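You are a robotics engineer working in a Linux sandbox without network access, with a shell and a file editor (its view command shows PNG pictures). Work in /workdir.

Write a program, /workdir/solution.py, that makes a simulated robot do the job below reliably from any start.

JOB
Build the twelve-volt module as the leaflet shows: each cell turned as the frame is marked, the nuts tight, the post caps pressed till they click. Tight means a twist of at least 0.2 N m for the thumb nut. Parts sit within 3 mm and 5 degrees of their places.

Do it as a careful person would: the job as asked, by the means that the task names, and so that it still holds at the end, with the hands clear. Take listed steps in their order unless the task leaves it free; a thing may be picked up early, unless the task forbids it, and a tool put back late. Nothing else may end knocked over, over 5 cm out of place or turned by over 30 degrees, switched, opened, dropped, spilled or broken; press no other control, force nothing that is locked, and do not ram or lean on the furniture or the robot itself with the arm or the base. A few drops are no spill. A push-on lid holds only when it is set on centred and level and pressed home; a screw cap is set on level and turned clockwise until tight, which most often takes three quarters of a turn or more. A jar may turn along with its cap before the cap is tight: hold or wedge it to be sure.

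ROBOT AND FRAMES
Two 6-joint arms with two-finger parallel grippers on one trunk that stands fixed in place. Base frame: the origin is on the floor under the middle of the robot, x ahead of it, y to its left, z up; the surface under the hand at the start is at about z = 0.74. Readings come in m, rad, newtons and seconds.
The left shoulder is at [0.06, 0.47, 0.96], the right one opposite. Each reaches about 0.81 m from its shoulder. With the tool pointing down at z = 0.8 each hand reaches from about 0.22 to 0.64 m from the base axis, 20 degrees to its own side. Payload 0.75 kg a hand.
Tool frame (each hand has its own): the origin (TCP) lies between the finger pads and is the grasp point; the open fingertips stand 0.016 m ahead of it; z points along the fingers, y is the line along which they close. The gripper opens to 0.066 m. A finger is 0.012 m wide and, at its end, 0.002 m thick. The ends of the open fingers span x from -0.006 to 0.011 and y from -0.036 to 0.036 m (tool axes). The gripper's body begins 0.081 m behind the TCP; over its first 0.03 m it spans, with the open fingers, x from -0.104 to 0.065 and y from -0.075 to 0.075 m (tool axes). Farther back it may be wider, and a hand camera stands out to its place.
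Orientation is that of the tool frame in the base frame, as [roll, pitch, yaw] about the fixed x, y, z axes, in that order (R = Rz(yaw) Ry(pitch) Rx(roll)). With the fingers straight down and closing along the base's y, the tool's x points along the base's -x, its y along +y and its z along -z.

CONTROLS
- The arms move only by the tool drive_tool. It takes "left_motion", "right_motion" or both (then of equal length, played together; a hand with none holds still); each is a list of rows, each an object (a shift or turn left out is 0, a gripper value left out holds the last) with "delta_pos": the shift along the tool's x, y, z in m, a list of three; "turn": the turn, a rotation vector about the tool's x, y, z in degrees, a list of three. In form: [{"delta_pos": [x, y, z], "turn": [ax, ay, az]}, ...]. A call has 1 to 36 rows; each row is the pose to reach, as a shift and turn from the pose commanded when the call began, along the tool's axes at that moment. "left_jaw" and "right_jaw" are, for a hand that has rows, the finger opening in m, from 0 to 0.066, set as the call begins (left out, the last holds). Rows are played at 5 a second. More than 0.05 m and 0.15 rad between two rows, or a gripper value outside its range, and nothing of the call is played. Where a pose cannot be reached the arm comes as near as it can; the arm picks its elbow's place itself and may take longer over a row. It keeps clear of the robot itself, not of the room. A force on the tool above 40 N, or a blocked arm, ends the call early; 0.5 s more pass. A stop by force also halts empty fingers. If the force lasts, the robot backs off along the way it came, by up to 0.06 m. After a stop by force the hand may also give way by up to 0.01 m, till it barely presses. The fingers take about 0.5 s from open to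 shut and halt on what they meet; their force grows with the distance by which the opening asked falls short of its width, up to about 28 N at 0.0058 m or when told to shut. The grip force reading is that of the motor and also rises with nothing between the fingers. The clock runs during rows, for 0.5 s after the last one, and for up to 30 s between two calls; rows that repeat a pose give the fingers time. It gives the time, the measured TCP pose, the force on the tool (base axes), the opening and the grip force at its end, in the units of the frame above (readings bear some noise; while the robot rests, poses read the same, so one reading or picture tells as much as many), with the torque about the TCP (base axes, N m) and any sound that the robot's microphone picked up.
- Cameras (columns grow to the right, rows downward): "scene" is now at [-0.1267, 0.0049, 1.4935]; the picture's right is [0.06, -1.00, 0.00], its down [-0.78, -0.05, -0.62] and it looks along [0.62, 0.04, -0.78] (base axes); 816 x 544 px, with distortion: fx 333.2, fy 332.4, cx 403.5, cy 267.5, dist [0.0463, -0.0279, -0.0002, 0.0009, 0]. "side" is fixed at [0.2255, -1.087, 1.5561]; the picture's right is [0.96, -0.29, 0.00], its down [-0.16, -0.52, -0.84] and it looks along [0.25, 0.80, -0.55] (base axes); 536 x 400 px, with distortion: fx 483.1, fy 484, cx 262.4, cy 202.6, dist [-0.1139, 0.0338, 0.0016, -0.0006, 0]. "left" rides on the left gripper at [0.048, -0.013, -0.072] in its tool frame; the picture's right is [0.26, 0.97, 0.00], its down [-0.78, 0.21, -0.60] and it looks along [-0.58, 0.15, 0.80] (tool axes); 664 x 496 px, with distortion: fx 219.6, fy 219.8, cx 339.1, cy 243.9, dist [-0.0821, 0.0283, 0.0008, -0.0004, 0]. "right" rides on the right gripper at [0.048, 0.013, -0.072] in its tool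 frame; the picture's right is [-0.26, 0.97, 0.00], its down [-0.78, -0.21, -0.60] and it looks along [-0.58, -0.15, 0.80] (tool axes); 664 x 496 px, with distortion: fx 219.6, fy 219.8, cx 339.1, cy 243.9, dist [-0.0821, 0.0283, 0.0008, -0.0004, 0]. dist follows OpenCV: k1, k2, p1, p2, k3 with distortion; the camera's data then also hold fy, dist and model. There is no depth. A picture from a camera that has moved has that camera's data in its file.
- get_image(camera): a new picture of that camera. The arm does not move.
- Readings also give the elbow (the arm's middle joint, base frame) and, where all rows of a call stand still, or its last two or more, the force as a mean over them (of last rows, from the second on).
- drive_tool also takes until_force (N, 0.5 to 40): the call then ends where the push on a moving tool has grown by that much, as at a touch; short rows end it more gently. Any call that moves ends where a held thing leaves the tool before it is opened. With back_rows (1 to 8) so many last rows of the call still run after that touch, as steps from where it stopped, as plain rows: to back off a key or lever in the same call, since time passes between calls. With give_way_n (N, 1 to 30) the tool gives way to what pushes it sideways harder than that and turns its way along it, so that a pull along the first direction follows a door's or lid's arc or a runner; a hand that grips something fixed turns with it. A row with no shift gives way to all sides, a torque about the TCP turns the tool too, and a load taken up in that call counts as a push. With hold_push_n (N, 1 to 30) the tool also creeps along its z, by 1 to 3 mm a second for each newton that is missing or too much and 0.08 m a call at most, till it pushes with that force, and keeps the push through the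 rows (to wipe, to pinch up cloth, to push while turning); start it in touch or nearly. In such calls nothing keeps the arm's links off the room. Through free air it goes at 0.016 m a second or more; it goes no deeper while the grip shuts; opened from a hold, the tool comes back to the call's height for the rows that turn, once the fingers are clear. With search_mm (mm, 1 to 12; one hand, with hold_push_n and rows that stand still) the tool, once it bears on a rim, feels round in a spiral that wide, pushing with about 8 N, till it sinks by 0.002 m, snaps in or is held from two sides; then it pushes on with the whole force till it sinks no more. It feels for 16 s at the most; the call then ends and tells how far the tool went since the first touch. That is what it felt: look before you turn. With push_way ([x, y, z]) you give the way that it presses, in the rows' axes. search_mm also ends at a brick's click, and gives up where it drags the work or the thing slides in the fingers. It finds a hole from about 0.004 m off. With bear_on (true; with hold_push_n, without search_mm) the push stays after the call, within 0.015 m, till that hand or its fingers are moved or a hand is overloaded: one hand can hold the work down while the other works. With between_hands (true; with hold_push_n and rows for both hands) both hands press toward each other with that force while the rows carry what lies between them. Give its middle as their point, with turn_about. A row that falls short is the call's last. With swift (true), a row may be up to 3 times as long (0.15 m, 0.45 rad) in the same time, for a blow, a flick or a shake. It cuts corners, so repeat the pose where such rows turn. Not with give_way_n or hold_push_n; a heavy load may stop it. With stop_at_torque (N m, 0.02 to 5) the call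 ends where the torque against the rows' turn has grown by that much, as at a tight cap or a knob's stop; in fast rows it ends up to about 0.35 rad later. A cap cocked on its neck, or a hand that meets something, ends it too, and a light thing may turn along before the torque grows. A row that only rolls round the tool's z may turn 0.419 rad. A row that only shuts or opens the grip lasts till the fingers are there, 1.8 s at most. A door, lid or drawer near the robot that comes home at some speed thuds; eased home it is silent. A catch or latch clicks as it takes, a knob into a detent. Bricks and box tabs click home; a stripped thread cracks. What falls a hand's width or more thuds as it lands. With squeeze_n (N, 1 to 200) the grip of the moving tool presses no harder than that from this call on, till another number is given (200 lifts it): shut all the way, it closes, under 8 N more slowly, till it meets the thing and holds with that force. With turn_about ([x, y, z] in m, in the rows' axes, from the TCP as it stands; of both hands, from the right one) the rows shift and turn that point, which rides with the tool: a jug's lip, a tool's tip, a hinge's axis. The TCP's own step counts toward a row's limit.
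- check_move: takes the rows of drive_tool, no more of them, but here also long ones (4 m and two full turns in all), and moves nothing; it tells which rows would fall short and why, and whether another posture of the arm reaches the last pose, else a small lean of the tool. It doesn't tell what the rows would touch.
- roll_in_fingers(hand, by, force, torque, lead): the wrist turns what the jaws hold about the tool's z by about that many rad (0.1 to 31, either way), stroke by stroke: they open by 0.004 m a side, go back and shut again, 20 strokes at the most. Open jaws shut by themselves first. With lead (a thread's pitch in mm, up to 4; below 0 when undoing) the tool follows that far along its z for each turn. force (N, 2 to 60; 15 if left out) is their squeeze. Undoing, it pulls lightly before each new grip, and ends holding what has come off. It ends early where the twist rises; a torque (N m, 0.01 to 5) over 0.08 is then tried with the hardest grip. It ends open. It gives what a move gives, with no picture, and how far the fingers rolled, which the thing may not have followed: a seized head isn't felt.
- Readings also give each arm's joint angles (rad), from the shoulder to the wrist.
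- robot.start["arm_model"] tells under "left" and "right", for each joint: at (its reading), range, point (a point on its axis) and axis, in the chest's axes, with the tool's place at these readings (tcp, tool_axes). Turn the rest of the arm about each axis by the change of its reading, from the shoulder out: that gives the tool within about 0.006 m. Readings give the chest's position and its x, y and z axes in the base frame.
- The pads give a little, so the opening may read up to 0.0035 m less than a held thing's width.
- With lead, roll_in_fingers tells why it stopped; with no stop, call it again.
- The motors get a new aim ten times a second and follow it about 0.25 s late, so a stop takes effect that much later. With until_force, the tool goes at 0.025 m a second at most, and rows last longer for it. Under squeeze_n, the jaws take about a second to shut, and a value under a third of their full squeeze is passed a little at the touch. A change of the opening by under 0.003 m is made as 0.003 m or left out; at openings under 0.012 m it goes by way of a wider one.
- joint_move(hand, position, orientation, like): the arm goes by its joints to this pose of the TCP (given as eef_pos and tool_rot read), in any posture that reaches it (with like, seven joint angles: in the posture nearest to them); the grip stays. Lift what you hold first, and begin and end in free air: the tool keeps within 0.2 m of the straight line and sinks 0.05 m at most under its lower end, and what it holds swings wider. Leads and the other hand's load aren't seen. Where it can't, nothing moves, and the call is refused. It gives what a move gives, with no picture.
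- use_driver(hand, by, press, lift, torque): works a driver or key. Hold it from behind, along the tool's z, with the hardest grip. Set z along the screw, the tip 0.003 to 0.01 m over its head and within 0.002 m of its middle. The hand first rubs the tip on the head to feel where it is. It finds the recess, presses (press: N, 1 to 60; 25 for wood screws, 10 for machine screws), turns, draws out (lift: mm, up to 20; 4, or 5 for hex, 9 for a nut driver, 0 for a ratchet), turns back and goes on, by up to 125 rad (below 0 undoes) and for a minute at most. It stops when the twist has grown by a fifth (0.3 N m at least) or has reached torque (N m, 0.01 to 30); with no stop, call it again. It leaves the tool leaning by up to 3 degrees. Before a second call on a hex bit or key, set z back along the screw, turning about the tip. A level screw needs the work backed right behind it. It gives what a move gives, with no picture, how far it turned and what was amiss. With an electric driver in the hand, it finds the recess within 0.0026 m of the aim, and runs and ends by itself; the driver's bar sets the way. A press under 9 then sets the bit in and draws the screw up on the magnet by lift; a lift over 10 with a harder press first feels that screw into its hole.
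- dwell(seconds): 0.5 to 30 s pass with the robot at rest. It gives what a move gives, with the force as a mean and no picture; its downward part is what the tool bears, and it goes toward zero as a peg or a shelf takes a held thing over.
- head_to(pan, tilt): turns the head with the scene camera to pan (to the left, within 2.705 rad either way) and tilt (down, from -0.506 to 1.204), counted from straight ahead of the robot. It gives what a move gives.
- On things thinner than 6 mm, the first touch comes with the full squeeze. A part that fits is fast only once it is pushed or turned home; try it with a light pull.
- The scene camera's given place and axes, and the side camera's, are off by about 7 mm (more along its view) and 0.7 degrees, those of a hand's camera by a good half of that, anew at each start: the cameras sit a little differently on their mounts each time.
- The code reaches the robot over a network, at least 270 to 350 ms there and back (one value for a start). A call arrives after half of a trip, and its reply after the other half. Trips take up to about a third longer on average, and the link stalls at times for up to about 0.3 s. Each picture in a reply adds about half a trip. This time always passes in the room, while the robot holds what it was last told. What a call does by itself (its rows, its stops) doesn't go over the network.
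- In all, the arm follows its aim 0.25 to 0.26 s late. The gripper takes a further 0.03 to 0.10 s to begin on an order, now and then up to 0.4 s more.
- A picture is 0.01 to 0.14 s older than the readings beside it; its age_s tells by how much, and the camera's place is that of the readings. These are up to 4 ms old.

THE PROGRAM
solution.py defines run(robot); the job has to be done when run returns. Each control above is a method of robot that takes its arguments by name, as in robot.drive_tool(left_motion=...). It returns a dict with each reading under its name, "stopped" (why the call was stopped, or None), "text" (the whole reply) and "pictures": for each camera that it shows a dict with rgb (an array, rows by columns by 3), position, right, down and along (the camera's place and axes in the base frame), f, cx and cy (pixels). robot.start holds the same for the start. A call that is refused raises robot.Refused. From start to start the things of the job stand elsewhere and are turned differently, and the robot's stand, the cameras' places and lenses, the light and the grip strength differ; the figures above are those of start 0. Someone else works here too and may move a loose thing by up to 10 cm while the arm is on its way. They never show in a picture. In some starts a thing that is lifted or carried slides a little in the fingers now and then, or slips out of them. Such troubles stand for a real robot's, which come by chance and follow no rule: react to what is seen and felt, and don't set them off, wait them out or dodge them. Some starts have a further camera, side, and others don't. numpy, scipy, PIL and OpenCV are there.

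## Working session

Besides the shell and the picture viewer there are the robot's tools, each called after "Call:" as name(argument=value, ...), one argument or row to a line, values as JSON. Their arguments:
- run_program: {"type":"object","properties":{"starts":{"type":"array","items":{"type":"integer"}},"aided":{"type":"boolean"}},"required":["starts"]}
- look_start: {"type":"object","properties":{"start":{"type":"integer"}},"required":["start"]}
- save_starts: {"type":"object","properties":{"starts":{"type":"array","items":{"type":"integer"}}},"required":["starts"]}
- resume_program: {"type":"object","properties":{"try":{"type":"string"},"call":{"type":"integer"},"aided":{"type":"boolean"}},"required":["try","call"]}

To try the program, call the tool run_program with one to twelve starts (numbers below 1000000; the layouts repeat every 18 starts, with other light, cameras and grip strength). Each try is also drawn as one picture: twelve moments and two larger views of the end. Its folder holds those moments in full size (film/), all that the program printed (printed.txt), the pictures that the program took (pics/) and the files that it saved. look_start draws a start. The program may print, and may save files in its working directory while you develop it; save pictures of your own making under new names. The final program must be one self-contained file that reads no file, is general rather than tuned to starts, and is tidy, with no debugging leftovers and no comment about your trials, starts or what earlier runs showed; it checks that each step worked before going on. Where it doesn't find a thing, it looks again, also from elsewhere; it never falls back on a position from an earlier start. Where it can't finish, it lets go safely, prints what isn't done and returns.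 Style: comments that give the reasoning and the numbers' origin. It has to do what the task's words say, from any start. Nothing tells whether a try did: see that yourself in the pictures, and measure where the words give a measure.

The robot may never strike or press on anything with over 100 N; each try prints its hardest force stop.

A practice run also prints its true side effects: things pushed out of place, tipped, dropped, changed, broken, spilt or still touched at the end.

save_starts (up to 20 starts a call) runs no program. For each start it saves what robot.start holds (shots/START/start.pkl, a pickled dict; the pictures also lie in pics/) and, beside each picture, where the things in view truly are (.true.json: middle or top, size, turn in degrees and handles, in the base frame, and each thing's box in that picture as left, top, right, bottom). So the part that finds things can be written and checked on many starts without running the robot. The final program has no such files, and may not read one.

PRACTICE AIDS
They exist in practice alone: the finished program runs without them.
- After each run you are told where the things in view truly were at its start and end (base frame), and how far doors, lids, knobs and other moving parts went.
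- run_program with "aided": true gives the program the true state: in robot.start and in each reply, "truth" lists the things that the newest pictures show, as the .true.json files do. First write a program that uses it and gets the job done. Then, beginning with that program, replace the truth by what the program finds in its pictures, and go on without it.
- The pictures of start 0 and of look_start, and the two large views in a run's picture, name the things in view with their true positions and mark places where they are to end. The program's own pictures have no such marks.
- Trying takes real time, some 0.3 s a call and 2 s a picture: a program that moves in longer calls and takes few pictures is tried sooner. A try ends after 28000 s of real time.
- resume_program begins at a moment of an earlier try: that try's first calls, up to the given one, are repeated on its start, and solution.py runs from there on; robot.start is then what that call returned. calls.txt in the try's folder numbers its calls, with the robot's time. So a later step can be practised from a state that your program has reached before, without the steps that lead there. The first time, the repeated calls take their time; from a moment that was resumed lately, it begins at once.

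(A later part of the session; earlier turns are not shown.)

```bash
cd /workdir; cat runs/016_start0/say.txt | cut -c1-420 | tail -42
```

```text
[303  613.2]    direct frame 0.675 431 [ 0.44  0.1  -0.46  0.05 -0.2  -0.02]
[303  613.2]    spot 0.030 0.336 0.250 420 [-5.88  5.56  0.67 -1.41  0.63 -4.55]
[303  613.2]    spot 0.140 0.385 0.089 519 [-15.29  45.87  -1.13   0.11   0.36  34.42]
[303  613.2]    spot 0.140 0.325 0.053 339 [-125.45    1.32   -1.06    0.48   -0.07 -155.47]
[303  613.2]    spot 0.140 0.323 0.065 353 [ 94.33 -16.33   0.17   0.09   0.73  49.03]
[303  613.2]    spot 0.140 0.282 0.063 412 [   1.49  -97.26   -0.62    0.32   -0.22 -149.33]
[303  613.2]    held nut 0.902 41 [ 0.21 -0.06 -0.29  0.02  0.18 -0.  ]
[303  613.2]    line up [ 1.37 -0.15 -0.3   0.08  0.15  0.17]
[305  616.0]    direct frame 0.667 435 [-0.21 -0.11  0.06  0.02 -0.02  0.06]
[305  616.0]    spot 0.030 0.326 0.349 441 [-0.25  3.14  2.2  -1.61  0.1  -0.17]
[305  616.0]    spot 0.140 0.399 0.103 552 [ 13.61  24.08  -4.86  -0.78   0.58 112.01]
[305  616.0]    spot 0.140 0.340 0.050 416 [-109.79   62.41   -0.47    0.7     0.08 -135.8 ]
[305  616.0]    spot 0.140 0.315 0.044 364 [-10.51 137.02  -2.92   0.05   0.41  56.11]
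[305  616.0]    spot 0.140 0.293 0.101 368 [  -5.29  -82.14   -3.25    0.56   -0.11 -148.57]
[305  616.0]    held nut 0.878 41 [-0.31  0.1   0.34 -0.08 -0.41  0.  ]
[305  616.0]    line up [ 1.   -0.58 -1.33 -0.45  0.2  -0.2 ]
[307  619.0]    direct frame 0.661 443 [ 0.08  0.2  -0.09 -0.03 -0.02 -0.  ]
[307  619.0]    spot 0.030 0.335 0.431 457 [-0.03  0.77  0.45 -1.15  0.08  0.07]
[307  619.0]    spot 0.140 0.390 0.060 521 [-41.09  83.17   0.18  -0.59   0.51  76.31]
[307  619.0]    spot 0.140 0.378 0.137 525 [53.74 12.76 -5.17 -2.13  1.96 89.57]
[307  619.0]    spot 0.140 0.332 0.131 351 [-123.09   -2.13   -1.1     1.09   -0.18 -147.61]
[307  619.0]    spot 0.140 0.295 0.175 234 [ -4.51 -84.93  -0.54  -0.75  -0.21 155.89]
[307  619.0]    held nut 0.950 40 [ 0.09 -0.03  0.07  0.08  0.28 -0.  ]
[307  619.0]    line up [-2.01  1.45 -0.4   0.63  0.23 -0.26]
[309  621.7]    direct frame 0.683 445 [ 0.09 -0.14  0.08  0.02 -0.01 -0.01]
[309  621.7]    spot 0.030 0.324 0.222 410 [-2.62  2.88 -1.22 -0.48  0.36 -8.99]
[309  621.7]    spot 0.140 0.398 0.100 511 [-13.75  46.69   0.52  -0.22   0.62  34.26]
[309  621.7]    spot 0.140 0.327 0.120 299 [ 72.76 -28.57   0.36   0.04   0.82  53.67]
[309  621.7]    spot 0.140 0.324 0.072 346 [-127.5     2.26   -1.08    0.83   -0.33 -158.23]
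[309  621.7]    spot 0.140 0.292 0.094 341 [ -12.89 -136.06   -1.62   -1.15    0.89  121.98]
[309  621.7]    held nut 0.952 42 [-0.2   0.07  0.13 -0.11 -0.31  0.  ]
[309  621.7]    line up [ 0.14 -0.62  0.57 -0.43 -0.24 -0.29]
[309  621.7] CHECKPOINT lined 7
[311  625.0] down tool [ 0.17 -0.    6.54] q [-558.09  435.14 1605.47   21.12 1071.16 1191.54] w 0.0233 [2.0, -1.7, 2.9] [0.13, 0.41, 0.0] truth (array([-0.58, -0.17,  7.2 ]), -97.0, 0)
[311  625.0] CHECKPOINT down 7
[312  631.7] TEXT roll_in_fingers fingers rolled: 0.995 | strokes: 1
[313  631.7] roll 1.0 tool [-0.48 -0.09  4.42] q [-555.66  435.82 1612.42   13.56 1061.33 2197.81] w 0.0376 [3.6, -2.0, 1.9] [0.17, 0.22, -0.01] truth (array([-0.58, -0.17,  6.2 ]), -154.0, 0)
[314  696.4] TEXT roll_in_fingers fingers rolled: 2.112 | strokes: 3
[315  696.4] roll 3.0 tool [ 8.14 13.69 -3.98] q [-530.35  464.39 1595.24   37.15 1071.14 2834.81] w 0.0635 [-4.0, 15.2, 8.2] [-0.28, 0.09, -0.16] truth (array([-0.58, -3.17,  6.2 ]), 61.0, 2)
[316  761.1] STOPPED roll_in_fingers the grip shut on nothing
[316  761.1] TEXT roll_in_fingers fingers rolled: 0.297 | strokes: 1 | stopped: the grip shut on nothing
[317  761.1] roll 6.3 tool [  0.96  -7.19 -10.47] q [-551.91  483.6  1587.85  -22.6  1054.85  499.24] w 0.0292 [-5.7, -1.6, 2.7] [-0.26, 0.05, -0.25] truth (array([ 0.42, -0.17,  6.2 ]), 62.0, 0)
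```

```bash
cd /workdir; ls; ls src dev; wc -l src/*; cat build.py; cat src/h_job.py
```

```text
build.py
dev
pics
runs
shots
solution.py
src
start0
summ.py
dev:
an1.py
an2.py
an3.py
ba_cell.py
ba_finger.py
ba_frame.py
base0.py
bm1.py
devtools.py
ed.py
exp1.py
exp2.py
exp3.py
exp4.py
finger.pkl
finger2.pkl
fit_finger.py
fit_finger2.py
he1.pkl
he1.py
he2.py
he3.py
he4.py
kin0.py
lib.py
logs.py
main1.py
mk.py
mont.py
play1.py
play2.py
rl.py
small_items.pkl
t1.py
t2.py
t3.py
t4.py
t5.py
t6.py
t7.py
tune.py
tune2.py
tune3.py
tune_frame.py
tune_small.py
util.py
v1.py
v2.py
viz.py

src:
a_geometry.py
b_shapes.py
c_view.py
d_search.py
e_arm.py
f_bench.py
g_handling.py
h_job.py
   90 src/a_geometry.py
  319 src/b_shapes.py
  208 src/c_view.py
  105 src/d_search.py
  247 src/e_arm.py
  220 src/f_bench.py
  313 src/g_handling.py
  201 src/h_job.py
 1703 total
"""build.py -> dev/lib.py ; build.py dev extra.py... -> dev solution ; build.py final -> final solution"""
import glob,sys,re
src=''.join(open(f).read() for f in sorted(glob.glob('/workdir/src/*.py')))
dev=open('/workdir/dev/devtools.py').read()
open('/workdir/dev/lib.py','w').write(dev+src)
if len(sys.argv)>1:
    if sys.argv[1]=='final':
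        out=''.join(l for l in src.splitlines(True) if '.debug' not in l and '# DEV' not in l)
    else:
        out=dev+src+''.join(open(f).read() for f in sys.argv[2:])
    open('/workdir/solution.py','w').write(out.rstrip()+'\n')
# ------------------------------------------------------------------ the job

# The parts' places on the frame, in the leaflet's order. The marked strip reads + - + - from
# the left, and each cell has that terminal towards it, so the posts end up at the front corners.
SLOTS = (1.5 * PITCH, 0.5 * PITCH, -0.5 * PITCH, -1.5 * PITCH)
NEAR, FAR = SLOT_X - STUD_X, SLOT_X + STUD_X
LINKS = ((FAR, PITCH), (NEAR, 0), (FAR, -PITCH))
TAB = 1.5 * MM
STEPS = (
    [(kind, upright(SLOT_X, y, FLOOR, yaw)) for kind, y, yaw in
     zip(('red-post cell', 'cell', 'cell', 'black-post cell'), SLOTS, (np.pi, 0, np.pi, 0))]
    + [('link', upright(x, y, FLOOR + PAD_TOP)) for x, y in LINKS]
    + [('nut', upright(x, y + side * PITCH / 2, FLOOR + PAD_TOP + TAB)) for x, y in LINKS for side in (1, -1)]
    + [('red cap', upright(NEAR, SLOTS[0], FLOOR + PAD_TOP)), ('black cap', upright(NEAR, SLOTS[3], FLOOR + PAD_TOP))])
# How far above its seat a part first meets what guides it: the slot's rim, a stud or a post.
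ENTRY = {**dict.fromkeys(CELLS, WALL_TOP - FLOOR), 'link': STUD_TOP - PAD_TOP, 'nut': STUD_TOP - PAD_TOP - TAB,
         **dict.fromkeys(('red cap', 'black cap'), POST_TOP - PAD_TOP)}


class Job(Handling):

    def prepare(self):
        """Finds the things, and lets each hand learn its own errors on the frame."""
        self.park()
        self.robot.head_to(pan=0.0, tilt=0.87)
        self.survey()
        if not self.frame:
            raise Setback('the frame is not to be seen')
        from_head = self.frame.place
        for arm in self.arms:
            side = np.sign(arm.shoulder[1])
            # Leant back a little, the camera has plain mat behind the fingertips.
            arm.jump(hand_pose((0.36, 0.3 * side, 0.95), lean=(0, 10 * DEG, 0)))
            arm.calibrate_camera()
            # Views from three sides and slants tell the six joints' offsets apart.
            for ahead, aside, height, yaw, slant in ((-0.1, 0.08, 0.17, -35, 20), (-0.03, 0.1, 0.16, -85, 15),
                                                     (-0.13, 0.02, 0.14, 15, 25)):
                place = self.frame.place + [ahead, side * aside, height]
                place -= (place - arm.shoulder) * [1, 1, 0] * max(0, 1 - 0.68 / norm((place - arm.shoulder)[:2]))
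                lean = rot_z(side * yaw * DEG) @ [0, -slant * DEG, 0]
                self.travel(arm, arm.leant_into_reach(hand_pose(place, side * yaw * DEG, lean)), jaw=WIDE)
                self.find_frame(arm, arm.look())
            self.stand_aside(arm)
        say('offsets', self.left.offsets * 1e3, self.right.offsets * 1e3, np.sqrt(np.diag(self.belief)) * 1e3)  # DEV
        shift = (self.frame.place - from_head) * [1, 1, 0]
        say('shift', shift * 1e3)  # DEV
        # The head's camera is off by 2 cm at most; more means that the frame was moved meanwhile.
        if norm(shift) < 0.03:
            self.scene_shift = shift
            self.area[:, 2] -= self.area[:, :2] @ shift[:2]
            for thing in self.things(self.frame):
                thing.T = shifted(thing.T, shift)

    # ---- the frame

    def workable(self, T, spare):
        """Whether the left hand can stand upright over every terminal of a frame at T."""
        return all(self.left.reaches(hand_pose(apply(T, (x, y, 0.155)), -1.0), spare)
                   and lifts(self.left, 'cell', apply(T, (SLOT_X, y, 0)), spare)
                   for x in (NEAR, FAR) for y in SLOTS[::3])

    def plan_slide(self, direct):
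        """A way for the frame to a workable place, and the loose things that stand in it."""
        start, plans = upright(*self.frame.place[:2], TABLE, yaw_of(self.frame.T)), []
        box = self.frame.shape
        corners = np.array(list(itertools.product(*zip(box.low, box.high))))
        others = self.things(self.frame, *self.fitted)
        cages = [apply(inv(start), apply(thing.T, thing.shape.cage))[:, :2] for thing in others]

        def gaps(places):
            moves = (places - start[:3, 3]) @ start[:3, :2]
            return np.array([np.maximum(box.low[:2] - (cage - moves[:, None]), cage - moves[:, None] - box.high[:2]).max(2).min()
                             for cage in cages])

        wanted = np.minimum(0.02, gaps(start[None, :3, 3]) - 3 * MM)
        for x, y in itertools.product(np.arange(0.33, 0.46, 0.015), np.arange(0.16, 0.3, 0.01)):
            goal = pose(start[:3, :3], (x, y, TABLE))
            # Its right side has to leave the strip free that both hands reach.
            outline = apply(goal, corners)
            if not self.workable(goal, 0.018) or outline[:, 1].min() < 0.04 or depth_in(self.area, outline).min() < 0.012:
                continue
            for via in [[(x, start[1, 3], TABLE)]] + [[]] * direct:
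                stops = np.array([start[:3, 3]] + via + [goal[:3, 3]])
                way = np.concatenate([np.linspace(a, b, int(norm(b - a) / 0.015) + 2) for a, b in zip(stops, stops[1:])])
                blocking = [thing for thing, tight in zip(others, gaps(way) < wanted) if tight]
                if self.tray not in blocking:
                    cost = norm(np.diff(stops, axis=0)).sum() + sum(0.3 if thing.kind in CELLS else 0.1 for thing in blocking)
                    plans.append((cost + 0.5 * abs(x - 0.38), [pose(start[:3, :3], p) for p in way], blocking))
        if not plans:
            raise Setback('there is no way to slide the frame within reach')
        return min(plans, key=lambda plan: plan[0])[1:]

    def slide_frame(self):
        """Draws the frame to where the left hand reaches all of it; as it stands, no hand does."""
        for _ in range(20):
            if self.workable(self.frame.T, 6 * MM) and self.frame.place[1] > 0.1:
                return
            grasps = [self.plan_grasp(arm, self.frame) for arm in self.arms]
            # If the right hand has to begin, the frame comes towards the robot first.
            way, blocking = self.plan_slide(direct=grasps[0] is not None)
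            blocking += [thing for thing in self.loose if 'cap' in thing.kind and thing.place[1] < 0.1]
            say('slide', self.frame.place * 1e3, '->', way[-1][:3, 3] * 1e3, len(way), [t.kind for t in blocking])  # DEV
            if blocking:
                self.bring_near(blocking[0], np.concatenate([apply(T, self.frame.shape.cage) for T in way]))
                continue
            options = [(arm, grasp, list(itertools.takewhile(lambda T: arm.reaches(T @ grasp.local, 0.006), way)))
                       for arm, grasp in zip(self.arms, grasps) if grasp]
            # Taken off its middle, the frame turns as it slides: so only far enough for a better hold.
            options = [(arm, grasp, part[:5] if grasp.width < 0.01 else part) for arm, grasp, part in options]
            if not options:
                raise Setback('neither hand gets at the frame')
            self.drag(*max(options, key=lambda option: len(option[2]) - option[1].cost / 100))
        raise Setback('the frame does not come within reach')

    def drag(self, arm, grasp, way):
        say('drag', arm.name, grasp.cost, way[-1][:3, 3] * 1e3)  # DEV
        self.grip(arm, self.frame, grasp)
        goals = [T @ grasp.local for T in way[2::2] + way[-1:]]
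        arm.follow(goals, pace=0.02, free=False)
        # The soft joints trail by some centimetres under the 15 to 20 N that it takes.
        lag = (goals[-1] - arm.tool)[:3, 3] * [1, 1, 0]
        say('   lag', difference(goals[-1], arm.tool) * [1e3, 1e3, 1e3, 57, 57, 57], arm.width)  # DEV
        if arm.reaches(shifted(goals[-1], lag)):
            arm.follow([shifted(goals[-1], lag)], pace=0.015, free=False)
        arm.relax()
        say('   lag', difference(goals[-1], arm.tool) * [1e3, 1e3, 1e3, 57, 57, 57], arm.width)  # DEV
        T = arm.tool @ inv(grasp.local)
        self.set_frame(upright(*T[:2, 3], TABLE, yaw_of(T)))
        self.landmark = None
        self.let_go(arm, grasp.opening, 0.08)
        self.find_frame(arm, arm.look())

    # ---- the parts

    def fetch(self, kind):
        """Ends with a part of this kind upright in the left hand."""
        for _ in range(12):
            stock = [thing for thing in self.loose if thing.kind == kind]
            if not stock:
                raise Setback(f'no {kind} is to be seen')
            stock.sort(key=lambda thing: norm(thing.place - self.left.shoulder))
            for thing in stock:
                grasp = self.takeable(thing, thing.level)
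                if grasp:
                    say('take', kind, thing.place * 1e3)  # DEV
                    self.take(self.left, thing, grasp, fine=True)
                    return grasp
            self.bring_near(stock[0])
        raise Setback(f'the {kind} does not come within reach')

    def over(self, seat, height):
        """The tool's pose that holds the part this high over its seat."""
        thing = self.left.held
        T = self.frame.T @ raised(seat, height)
        # Where the part may be turned, the jaws close along the cells, clear of the links.
        turn = wrap(yaw_of(self.frame.T) - np.pi / 2 - yaw_of(pose((T @ inv(thing.local))[:3, :3] @ DOWN)))
        if thing.shape.period:
            turn = thing.shape.period * np.round(turn / thing.shape.period)
        return T @ upright(0, 0, 0, turn) @ inv(thing.local)

    def line_up(self, seat):
        arm = self.left
        entry = ENTRY[arm.held.kind]
        self.travel(arm, self.over(seat, entry + 0.03))
        for k in range(6):
            view = arm.look()
            if self.find_frame(arm, view) > 0.02:
                raise Moved('the frame stands elsewhere')
            self.find_held(arm, view)
            goal = self.over(seat, entry + 7 * MM)
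            miss = difference(arm.tool @ arm.held.local, goal @ arm.held.local)
            say('   line up', miss * [1e3, 1e3, 1e3, 57, 57, 57])  # DEV
            if k and norm(miss[:2]) < 1.0 * MM and norm(miss[3:]) < 1.0 * DEG:
                return
            arm.move(goal, pace=0.015)

    def height(self, seat):
        """How far the held part is over its seat."""
        return apply(inv(self.frame.T @ seat), (self.left.tool @ self.left.held.local)[:3, 3])[2]

    def fit(self, kind, seat):
        self.slide_frame()
        grasp = self.fetch(kind)
        arm, thing = self.left, self.left.held
        self.line_up(seat)
        checkpoint(self, 'lined')  # DEV
        self.engage(seat, grasp)

    def engage(self, seat, grasp):
        arm, thing = self.left, self.left.held
        reply = arm.follow([self.over(seat, -4 * MM)], pace=0.008, free=False)
        say('   down', self.height(seat) * 1e3, reply['left_force'], arm.width)  # DEV
        arm.look()
        thing.local = seat
        thing.T = self.frame.T @ seat
        self.fitted.append(thing)
        self.landmark = None
        self.let_go(arm, grasp.width + 5 * MM, 0.04)
        self.find_frame(arm, arm.look())
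```

```bash
cd /workdir; cat src/e_arm.py; cat dev/main1.py dev/mk.py dev/exp4.py
```

```text
# ------------------------------------------------------------------ the arms

# Lengths and ranges are those of the robot's arm model, less a margin for the joints' play.
# The joints: waist, shoulder, elbow, forearm roll, wrist pitch, tool roll. A wrist pitch near
# zero is left out, since the two rolls line up there.
SHOULDERS = {'left': (0.06, 0.47, 0.96), 'right': (0.06, -0.47, 0.96)}
UPPER_ARM, FOREARM, HAND = np.array([0.0595, 0, 0.3]), 0.3, 0.1998
LOWEST = np.array([-2.0, -1.2, 0.3, -2.0, 0.3, -2.95])
HIGHEST = np.array([2.0, 1.2, 2.7, 2.0, 2.12, 2.95])
REACH = 0.598               # from shoulder to wrist; 0.606 is the straight arm
DOWN = np.diag([-1., 1, -1])


def hand_pose(p, yaw=0.0, lean=(0, 0, 0)):
    """Fingers down and closing along y, then turned by yaw, then leant by a rotation vector."""
    return pose(rot(lean) @ rot_z(yaw) @ DOWN, p)


def lean_of(T):
    axis = np.cross([0, 0, -1], T[:3, 2])
    return axis / np.sinc(np.arccos(np.clip(-T[2, 2], -1, 1)) / np.pi)


class Arm:
    """Kinematics and motion. Poses are true ones, as far as the joints' offsets are known."""

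    def __init__(self, robot, name):
        self.robot, self.name, self.shoulder = robot, name, np.array(SHOULDERS[name])
        self.offsets = np.zeros(6)          # true joint angles less their readings
        self.learnt = np.zeros((2, 6))      # corrections to play(), rising and falling
        self.held = None
        self.note(robot.start)
        self.aim, self.adrift = self.angles, True
        self.told_mount = inv(self.tool) @ told_pose(robot.start['pictures'][name])
        self.mount = self.told_mount

    def chain(self, q):
        """The tool's pose, and a point on and the direction of each joint's axis."""
        upper = rot_z(q[0]) @ rot_y(q[1])
        fore = upper @ rot_y(q[2]) @ rot_z(q[3])
        R = fore @ rot_y(q[4]) @ rot_z(q[5])
        elbow = self.shoulder + upper @ UPPER_ARM
        wrist = elbow + FOREARM * fore[:, 2]
        return (pose(R, wrist + HAND * R[:, 2]),
                np.array([self.shoulder, self.shoulder, elbow, wrist, wrist, wrist]),
                np.array([[0, 0, 1], upper[:, 1], upper[:, 1], fore[:, 2], fore[:, 1], R[:, 2]]))

    def forward(self, q):
        return self.chain(q)[0]

    def wrist(self, T):
        return T[:3, 3] - HAND * T[:3, 2] - self.shoulder

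    def inverse(self, T):
        """Joint angles for a pose, with the elbow up."""
        w, upper = self.wrist(T), norm(UPPER_ARM)
        crank = np.arctan2(UPPER_ARM[0], UPPER_ARM[2])
        bend = np.arccos(np.clip((w @ w - upper ** 2 - FOREARM ** 2) / (2 * upper * FOREARM), -1, 1))
        waist = np.arctan2(w[1], w[0])
        shoulder = (np.arctan2(norm(w[:2]), w[2]) - crank
                    - np.arctan2(FOREARM * np.sin(bend), upper + FOREARM * np.cos(bend)))
        M = (rot_z(waist) @ rot_y(shoulder + bend + crank)).T @ T[:3, :3]
        return np.array([waist, shoulder, bend + crank, np.arctan2(M[1, 2], M[0, 2]),
                         np.arccos(np.clip(M[2, 2], -1, 1)), np.arctan2(M[2, 1], -M[2, 0])])

    def readings_for(self, T):
        q = self.inverse(T) - self.offsets
        return np.r_[q[:5], wrap(q[5])]

    def reaches(self, T, spare=0.0):
        if norm(self.wrist(T)) > REACH - spare:
            return False
        q = self.readings_for(T)
        return ((q > LOWEST + spare) & (q < HIGHEST - spare)).all()

    def leant_into_reach(self, T):
        """T, leant about the TCP just enough to bring the wrist within reach."""
        if norm(self.wrist(T)) <= REACH:
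            return T
        out = T[:3, 3] - self.shoulder
        allowed = np.arccos(min(1, (out @ out + HAND ** 2 - REACH ** 2) / (2 * HAND * norm(out))))
        axis = np.cross(T[:3, 2], out)
        excess = np.arccos(T[:3, 2] @ out / norm(out)) - allowed
        return nudged(T, np.r_[0, 0, 0, axis / norm(axis) * excess])

    def sway(self, point):
        """How a pose at this point, riding on the tool, changes with each joint (6 x 6)."""
        _, points, axes = self.chain(self.angles + self.offsets)
        return np.c_[np.cross(axes, point - points), axes].T

    @property
    def tool(self):
        return self.forward(self.angles + self.offsets)

    @property
    def laden(self):
        """Only the cells weigh enough to matter."""
        return self.held is not None and 'cell' in self.held.kind

    def note(self, reply):
        R = Rotation.from_euler('xyz', reply[self.name + '_tool_rot']).as_matrix()
        self.angles = self.inverse(pose(R, reply[self.name + '_eef_pos']))
        self.width = reply[self.name + '_width']
        return reply

    def play(self, q):
        """Reading less command of each joint after it has risen (row 0) and fallen (row 1).

        Sag and friction grow with a joint's load: with the hand's lever on it, and with a cell's
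        weight. The factors (mrad, and mrad per metre) are fitted to the joints' readings.
        """
        T, points, _ = self.chain(q)
        out = np.array([np.cos(q[0]), np.sin(q[0]), 0])
        shoulder, elbow = (T[:3, 3] - HAND / 2 * T[:3, 2] - points[1:3]) @ out
        rising = [-2.4, (26 + 20 * self.laden) * shoulder - 8, (9 * self.laden - 7) * elbow, -2.6, -3.3, -3.2]
        falling = [2.4, (74 + 37 * self.laden) * shoulder + 8, (12 * self.laden + 51) * elbow, 2.6, 4.7, 3.2]
        return self.learnt + 1e-3 * np.array([rising, falling])

    def unwound_yaw(self, T):
        """The tool's yaw, counted so that a turn between two of them stays in the roll's range."""
        q = self.readings_for(T)
        return q[0] - q[5] + wrap(yaw_of(rot(-lean_of(T)) @ T[:3, :3] @ DOWN) - q[0] + q[5])

    def line(self, A, B, pace, ease=False):
        """Poses on the straight way from A to B, pace apart; with ease, closer at the end."""
        a, b = (np.r_[T[:3, 3], self.unwound_yaw(T), lean_of(T)] for T in (A, B))
        n = int(max(norm((b - a)[:3]) / pace, norm((b - a)[3:]) / 0.135)) + 1
        steps = np.arange(1., n + 1)
        if ease:
            steps = np.r_[steps[:-1], n - 0.25, n]
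        return [self.leant_into_reach(hand_pose(c[:3], c[3], c[4:]))
                for c in a + np.outer(steps / n, b - a)]

    def drive(self, aims, jaw=None, **options):
        """Commands these joint angles in turn, in as many rows and calls as the limits ask."""
        steps = [self.aim]
        for aim in aims:
            d = difference(self.forward(aim), self.forward(steps[-1]))
            # A nearly straight arm has to go slowly: its joints' drag would read as a force
            # along it, great enough to stop the call.
            stride = (min(aim[2], steps[-1][2]) - 0.2) * np.array([0.02, 0.04] if self.laden else [0.07, 0.07])
            n = int(max(norm(d[:3]) / 0.048, norm(d[3:]) / 0.147, *np.abs(aim - steps[-1])[1:3] / stride)) + 1
            steps += list(np.linspace(steps[-1], aim, n + 1)[1:])
        if jaw is not None:
            options[self.name + '_jaw'] = float(np.clip(jaw, 0, 0.066))
        for first in range(1, len(steps), 36):
            back, chunk = inv(self.forward(self.aim)), steps[first:first + 36]
            rows = [{'delta_pos': M[:3, 3].tolist(), 'turn': (rotvec(M[:3, :3]) / DEG).tolist()}
                    for M in (back @ self.forward(aim) for aim in chunk)]
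            reply = self.note(self.robot.drive_tool(**{self.name + '_motion': rows}, **options))
            self.aim = chunk[-1]
            if reply['stopped']:
                self.aim, self.adrift = self.angles, True
                break
            if 'hold_push_n' in options:
                self.lose_aim()
        return reply

    def lose_aim(self):
        """For when the robot has changed its own command: the next free move shows where to."""
        self.aim, self.adrift = self.angles - self.play(self.angles).mean(0), True

    def follow(self, goals, pace=0.04, free=True, **options):
        """Goes through the goals, with each joint's command ahead of it by its play.

        free: nothing is touched, so what is left over shows the play.
        """
        aims, aim, anchor, way, start = [], self.aim, self.angles, np.zeros(6), self.tool
        pace = min(pace, 0.02) if self.laden else pace
        for goal in goals:
            for k, T in enumerate(self.line(start, goal, pace, ease=goal is goals[-1])):
                q = self.readings_for(T)
                moved = np.abs(q - anchor) > 1e-3
                way = np.where(moved, np.sign(q - anchor), way)
                aim = np.where(way == 0, aim, q - np.where(way > 0, *self.play(q)))
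                # Take up the slack first, or the joints would not set off together.
                slack = np.where(way == 0, aim, aim - (q - anchor))
                if k == 0 and np.abs(slack - (aims[-1] if aims else self.aim)).max() > 0.01:
                    aims.append(slack)
                aims.append(aim)
                anchor = np.where(moved, q, anchor)
            start = goal
        reply = self.drive(aims, **options)
        LOG.append(dict(what='follow', arm=self.name, q=self.angles, aim=self.aim, want=q, way=way, free=free, adrift=self.adrift, learnt=self.learnt.copy(), held=self.held and self.held.kind, call=CALLS[0]))  # DEV
        if free and not reply['stopped']:
            miss = self.angles - self.aim - np.where(way > 0, *self.play(self.angles))
            if not self.adrift:
                # Each call ends a millimetre or so off at random, so only a share is trusted.
                miss = 0.2 * np.clip(miss, -0.015, 0.015)
                self.learnt += miss * np.array([way > 0, way < 0])
            self.aim, self.adrift = self.aim + miss * (way != 0), False
            LOG[-1]['fix'] = miss * (way != 0)  # DEV
        return reply

    def move(self, *goals, within=None, **options):
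        """A free move, repeated while the TCP ends farther than within from the last goal."""
        for _ in range(5):
            stopped = self.follow(goals, **options)['stopped']
            if stopped:
                raise Setback(f'the {self.name} arm stopped: {stopped}')
            miss = difference(self.leant_into_reach(goals[-1]), self.tool)
            if within is None or max(norm(miss[:3]), 0.06 * norm(miss[3:])) < within:
                return
            goals = goals[-1:]

    def jump(self, T):
        """A move by joints, in free air. It also makes the command known again."""
        aim = self.readings_for(T)
        goal = self.forward(aim)
        self.note(self.robot.joint_move(
            hand=self.name, position=goal[:3, 3].tolist(),
            orientation=Rotation.from_matrix(goal[:3, :3]).as_euler('xyz').tolist()))
        self.aim, self.adrift = aim, False

    def relax(self):
        """Commands the pose where the hand is, so that it no longer presses or pulls."""
        self.drive([self.angles - self.play(self.angles).mean(0)])

    def jaws(self, width, **options):
        return self.drive([self.aim] * 2, jaw=width, **options)

    def look(self):
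        picture = self.robot.get_image(camera=self.name)['pictures'][self.name]
        self.angles = self.inverse(told_pose(picture) @ inv(self.told_mount))
        view = View(picture, self.tool @ self.mount)
        view.hide_fingers(self.tool, self.width)
        LOG.append(dict(what='look', arm=self.name, camera=view.camera, tool=self.tool, width=self.width, q=self.angles, call=CALLS[0]))  # DEV
        return view

    def calibrate_camera(self):
        """Finds how the camera sits on the hand from the fingertips' edges at three openings."""
        # The task gives the camera's errors: some 4 mm and 0.4 degrees.
        fit = Fit(np.eye(4), np.diag(np.repeat([4 * MM, 0.4 * DEG], 3) ** 2))
        for width, spans in ((0.066, (24, 12, 5, 2)), (0.045, (5, 2)), (0.024, (5, 2))):
            if abs(self.width - width) > MM:
                self.jaws(width)
            view = self.look()
            view.camera, view.hidden[:] = self.told_mount, 0
            fingers = [(SHAPES['finger -'], upright(0, -self.width / 2, 0)),
                       (SHAPES['finger +'], upright(0, self.width / 2, 0))]
            fit = refine(view, fit.T, fingers, fit.covariance, spans=spans)
            say('fingers', self.name, fit.support, fit.T[:3, 3] / MM)  # DEV
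            if fit.support < 0.5:
                raise Setback('the fingertips do not show clearly')
        self.mount = inv(fit.T) @ self.told_mount


def snapshot(job):
    th=job.things()+[a.held for a in job.arms if a.held]
    ix=lambda t: None if t is None else th.index(t)
    return dict(things=[dict(t.__dict__) for t in th], frame=ix(job.frame), tray=ix(job.tray), loose=[ix(t) for t in job.loose], fitted=[ix(t) for t in job.fitted],
        job={k:v for k,v in job.__dict__.items() if k not in('robot','left','right','arms','frame','tray','loose','fitted')},
        arms=[({k:v for k,v in a.__dict__.items() if k not in('robot','held')},ix(a.held)) for a in job.arms], call=CALLS[0])
def restore(robot,d):
    job=Job.__new__(Job); job.robot=robot; job.__dict__.update(d['job']); th=[]
    for t in d['things']: x=Thing.__new__(Thing); x.__dict__.update(t); th.append(x); x.__dict__.setdefault('floor','tray' if x.kind=='nut' and x.place[1]<-.03 else 'mat')
    g=lambda i: None if i is None else th[i]
    job.frame,job.tray,job.loose,job.fitted=g(d['frame']),g(d['tray']),[g(i) for i in d['loose']],[g(i) for i in d['fitted']]; arms=[]
    for a,h in d['arms']: x=Arm.__new__(Arm); x.__dict__.update(a); x.robot=robot; x.held=g(h); arms.append(x)
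    job.left,job.right=job.arms=tuple(arms); CALLS[0]=d['call']
    return job
def checkpoint(job,tag):
    if not SAY[0]: return
    pickle.dump(snapshot(job),open('ck_%d.pkl'%CALLS[0],'wb')); say('CHECKPOINT',tag,len(job.fitted))
def truth_now(job,kinds=None):
    return [(t['name'][:9],t['centre'],t['yaw'],t['tilt']) for t in job.robot.truth or [] if not kinds or any(k in t['name'] for k in kinds)]
RESUME=None
def harness(robot,body):
    import base64,zlib
    SAY[0]=open('say.txt','w'); spy=Spy(robot)
    try:
        job=restore(spy,pickle.loads(zlib.decompress(base64.b64decode(RESUME)))) if RESUME else Job(spy)
        if RESUME and 'left_eef_pos' in robot.start:
            for a in job.arms: a.note(robot.start)
        body(job); print('ended well at',CLOCK[0],CALLS[0])
    except BaseException as e:
        say(traceback.format_exc()); print('FAILED',repr(e)[:200],CLOCK[0],CALLS[0])
    dump()
"""mk.py RUN CKCALL body.py [aimcall]: dev solution that resumes from a checkpoint (embedded)."""
import sys,pickle,base64,subprocess,zlib
run,ck,body=sys.argv[1:4]
d=pickle.load(open(f'/workdir/runs/{run}/ck_{ck}.pkl','rb'))
if len(sys.argv)>4:
    c=int(sys.argv[4]); L=pickle.load(open(f'/workdir/runs/{run}/log.pkl','rb'))['log']
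    for k,n in enumerate(('left','right')):
        f=[l for l in L if l['what']=='follow' and l['arm']==n and l['call']<=c]
        if f: d['arms'][k][0]['aim']=f[-1]['aim']
    d['call']=c
open('/tmp/ck.py','w').write('\nRESUME=%r\n'%base64.b64encode(zlib.compress(pickle.dumps(d))).decode())
subprocess.run(['python3','/workdir/build.py','dev','/workdir/dev/main1.py','/tmp/ck.py',body])
def nut_truth(job,seat):
    p=(job.frame.T@seat)[:3,3]; c=[t for t in job.robot.truth if 'nut' in t['name']]
    t=min(c,key=lambda t:norm(np.array(t['centre'])-p)) if c else None
    return t and ((np.array(t['centre'])-p-[0,0,.009])*1e3,t['yaw'],t['tilt'])
def body(job):
    A=job.left; kind,seat=STEPS[7]; grasp=job.fetch(kind); job.line_up(seat); checkpoint(job,'lined')
    local=A.held.local
    def show(tag,r):
        A.look(); say(tag,'tool',difference(A.tool@local,job.frame.T@seat)[:3]*1e3,'q',A.angles*1e3,'w %.4f'%A.width,r['left_force'],r['left_moment'],'truth',nut_truth(job,seat))
    r=A.follow([job.over(seat,ENTRY[kind]-6*MM)],pace=.006,free=False); show('down',r); checkpoint(job,'down')
    for by in (1.0,3,6.28,6.28,6.28,12.56,12.56,12.56,12.56):
        r=A.note(job.robot.roll_in_fingers(hand='left',by=by,lead=1.0,torque=.25,force=15)); show('roll %.1f'%by,r)
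        if r['stopped']: break
def run(robot): harness(robot,body)
```

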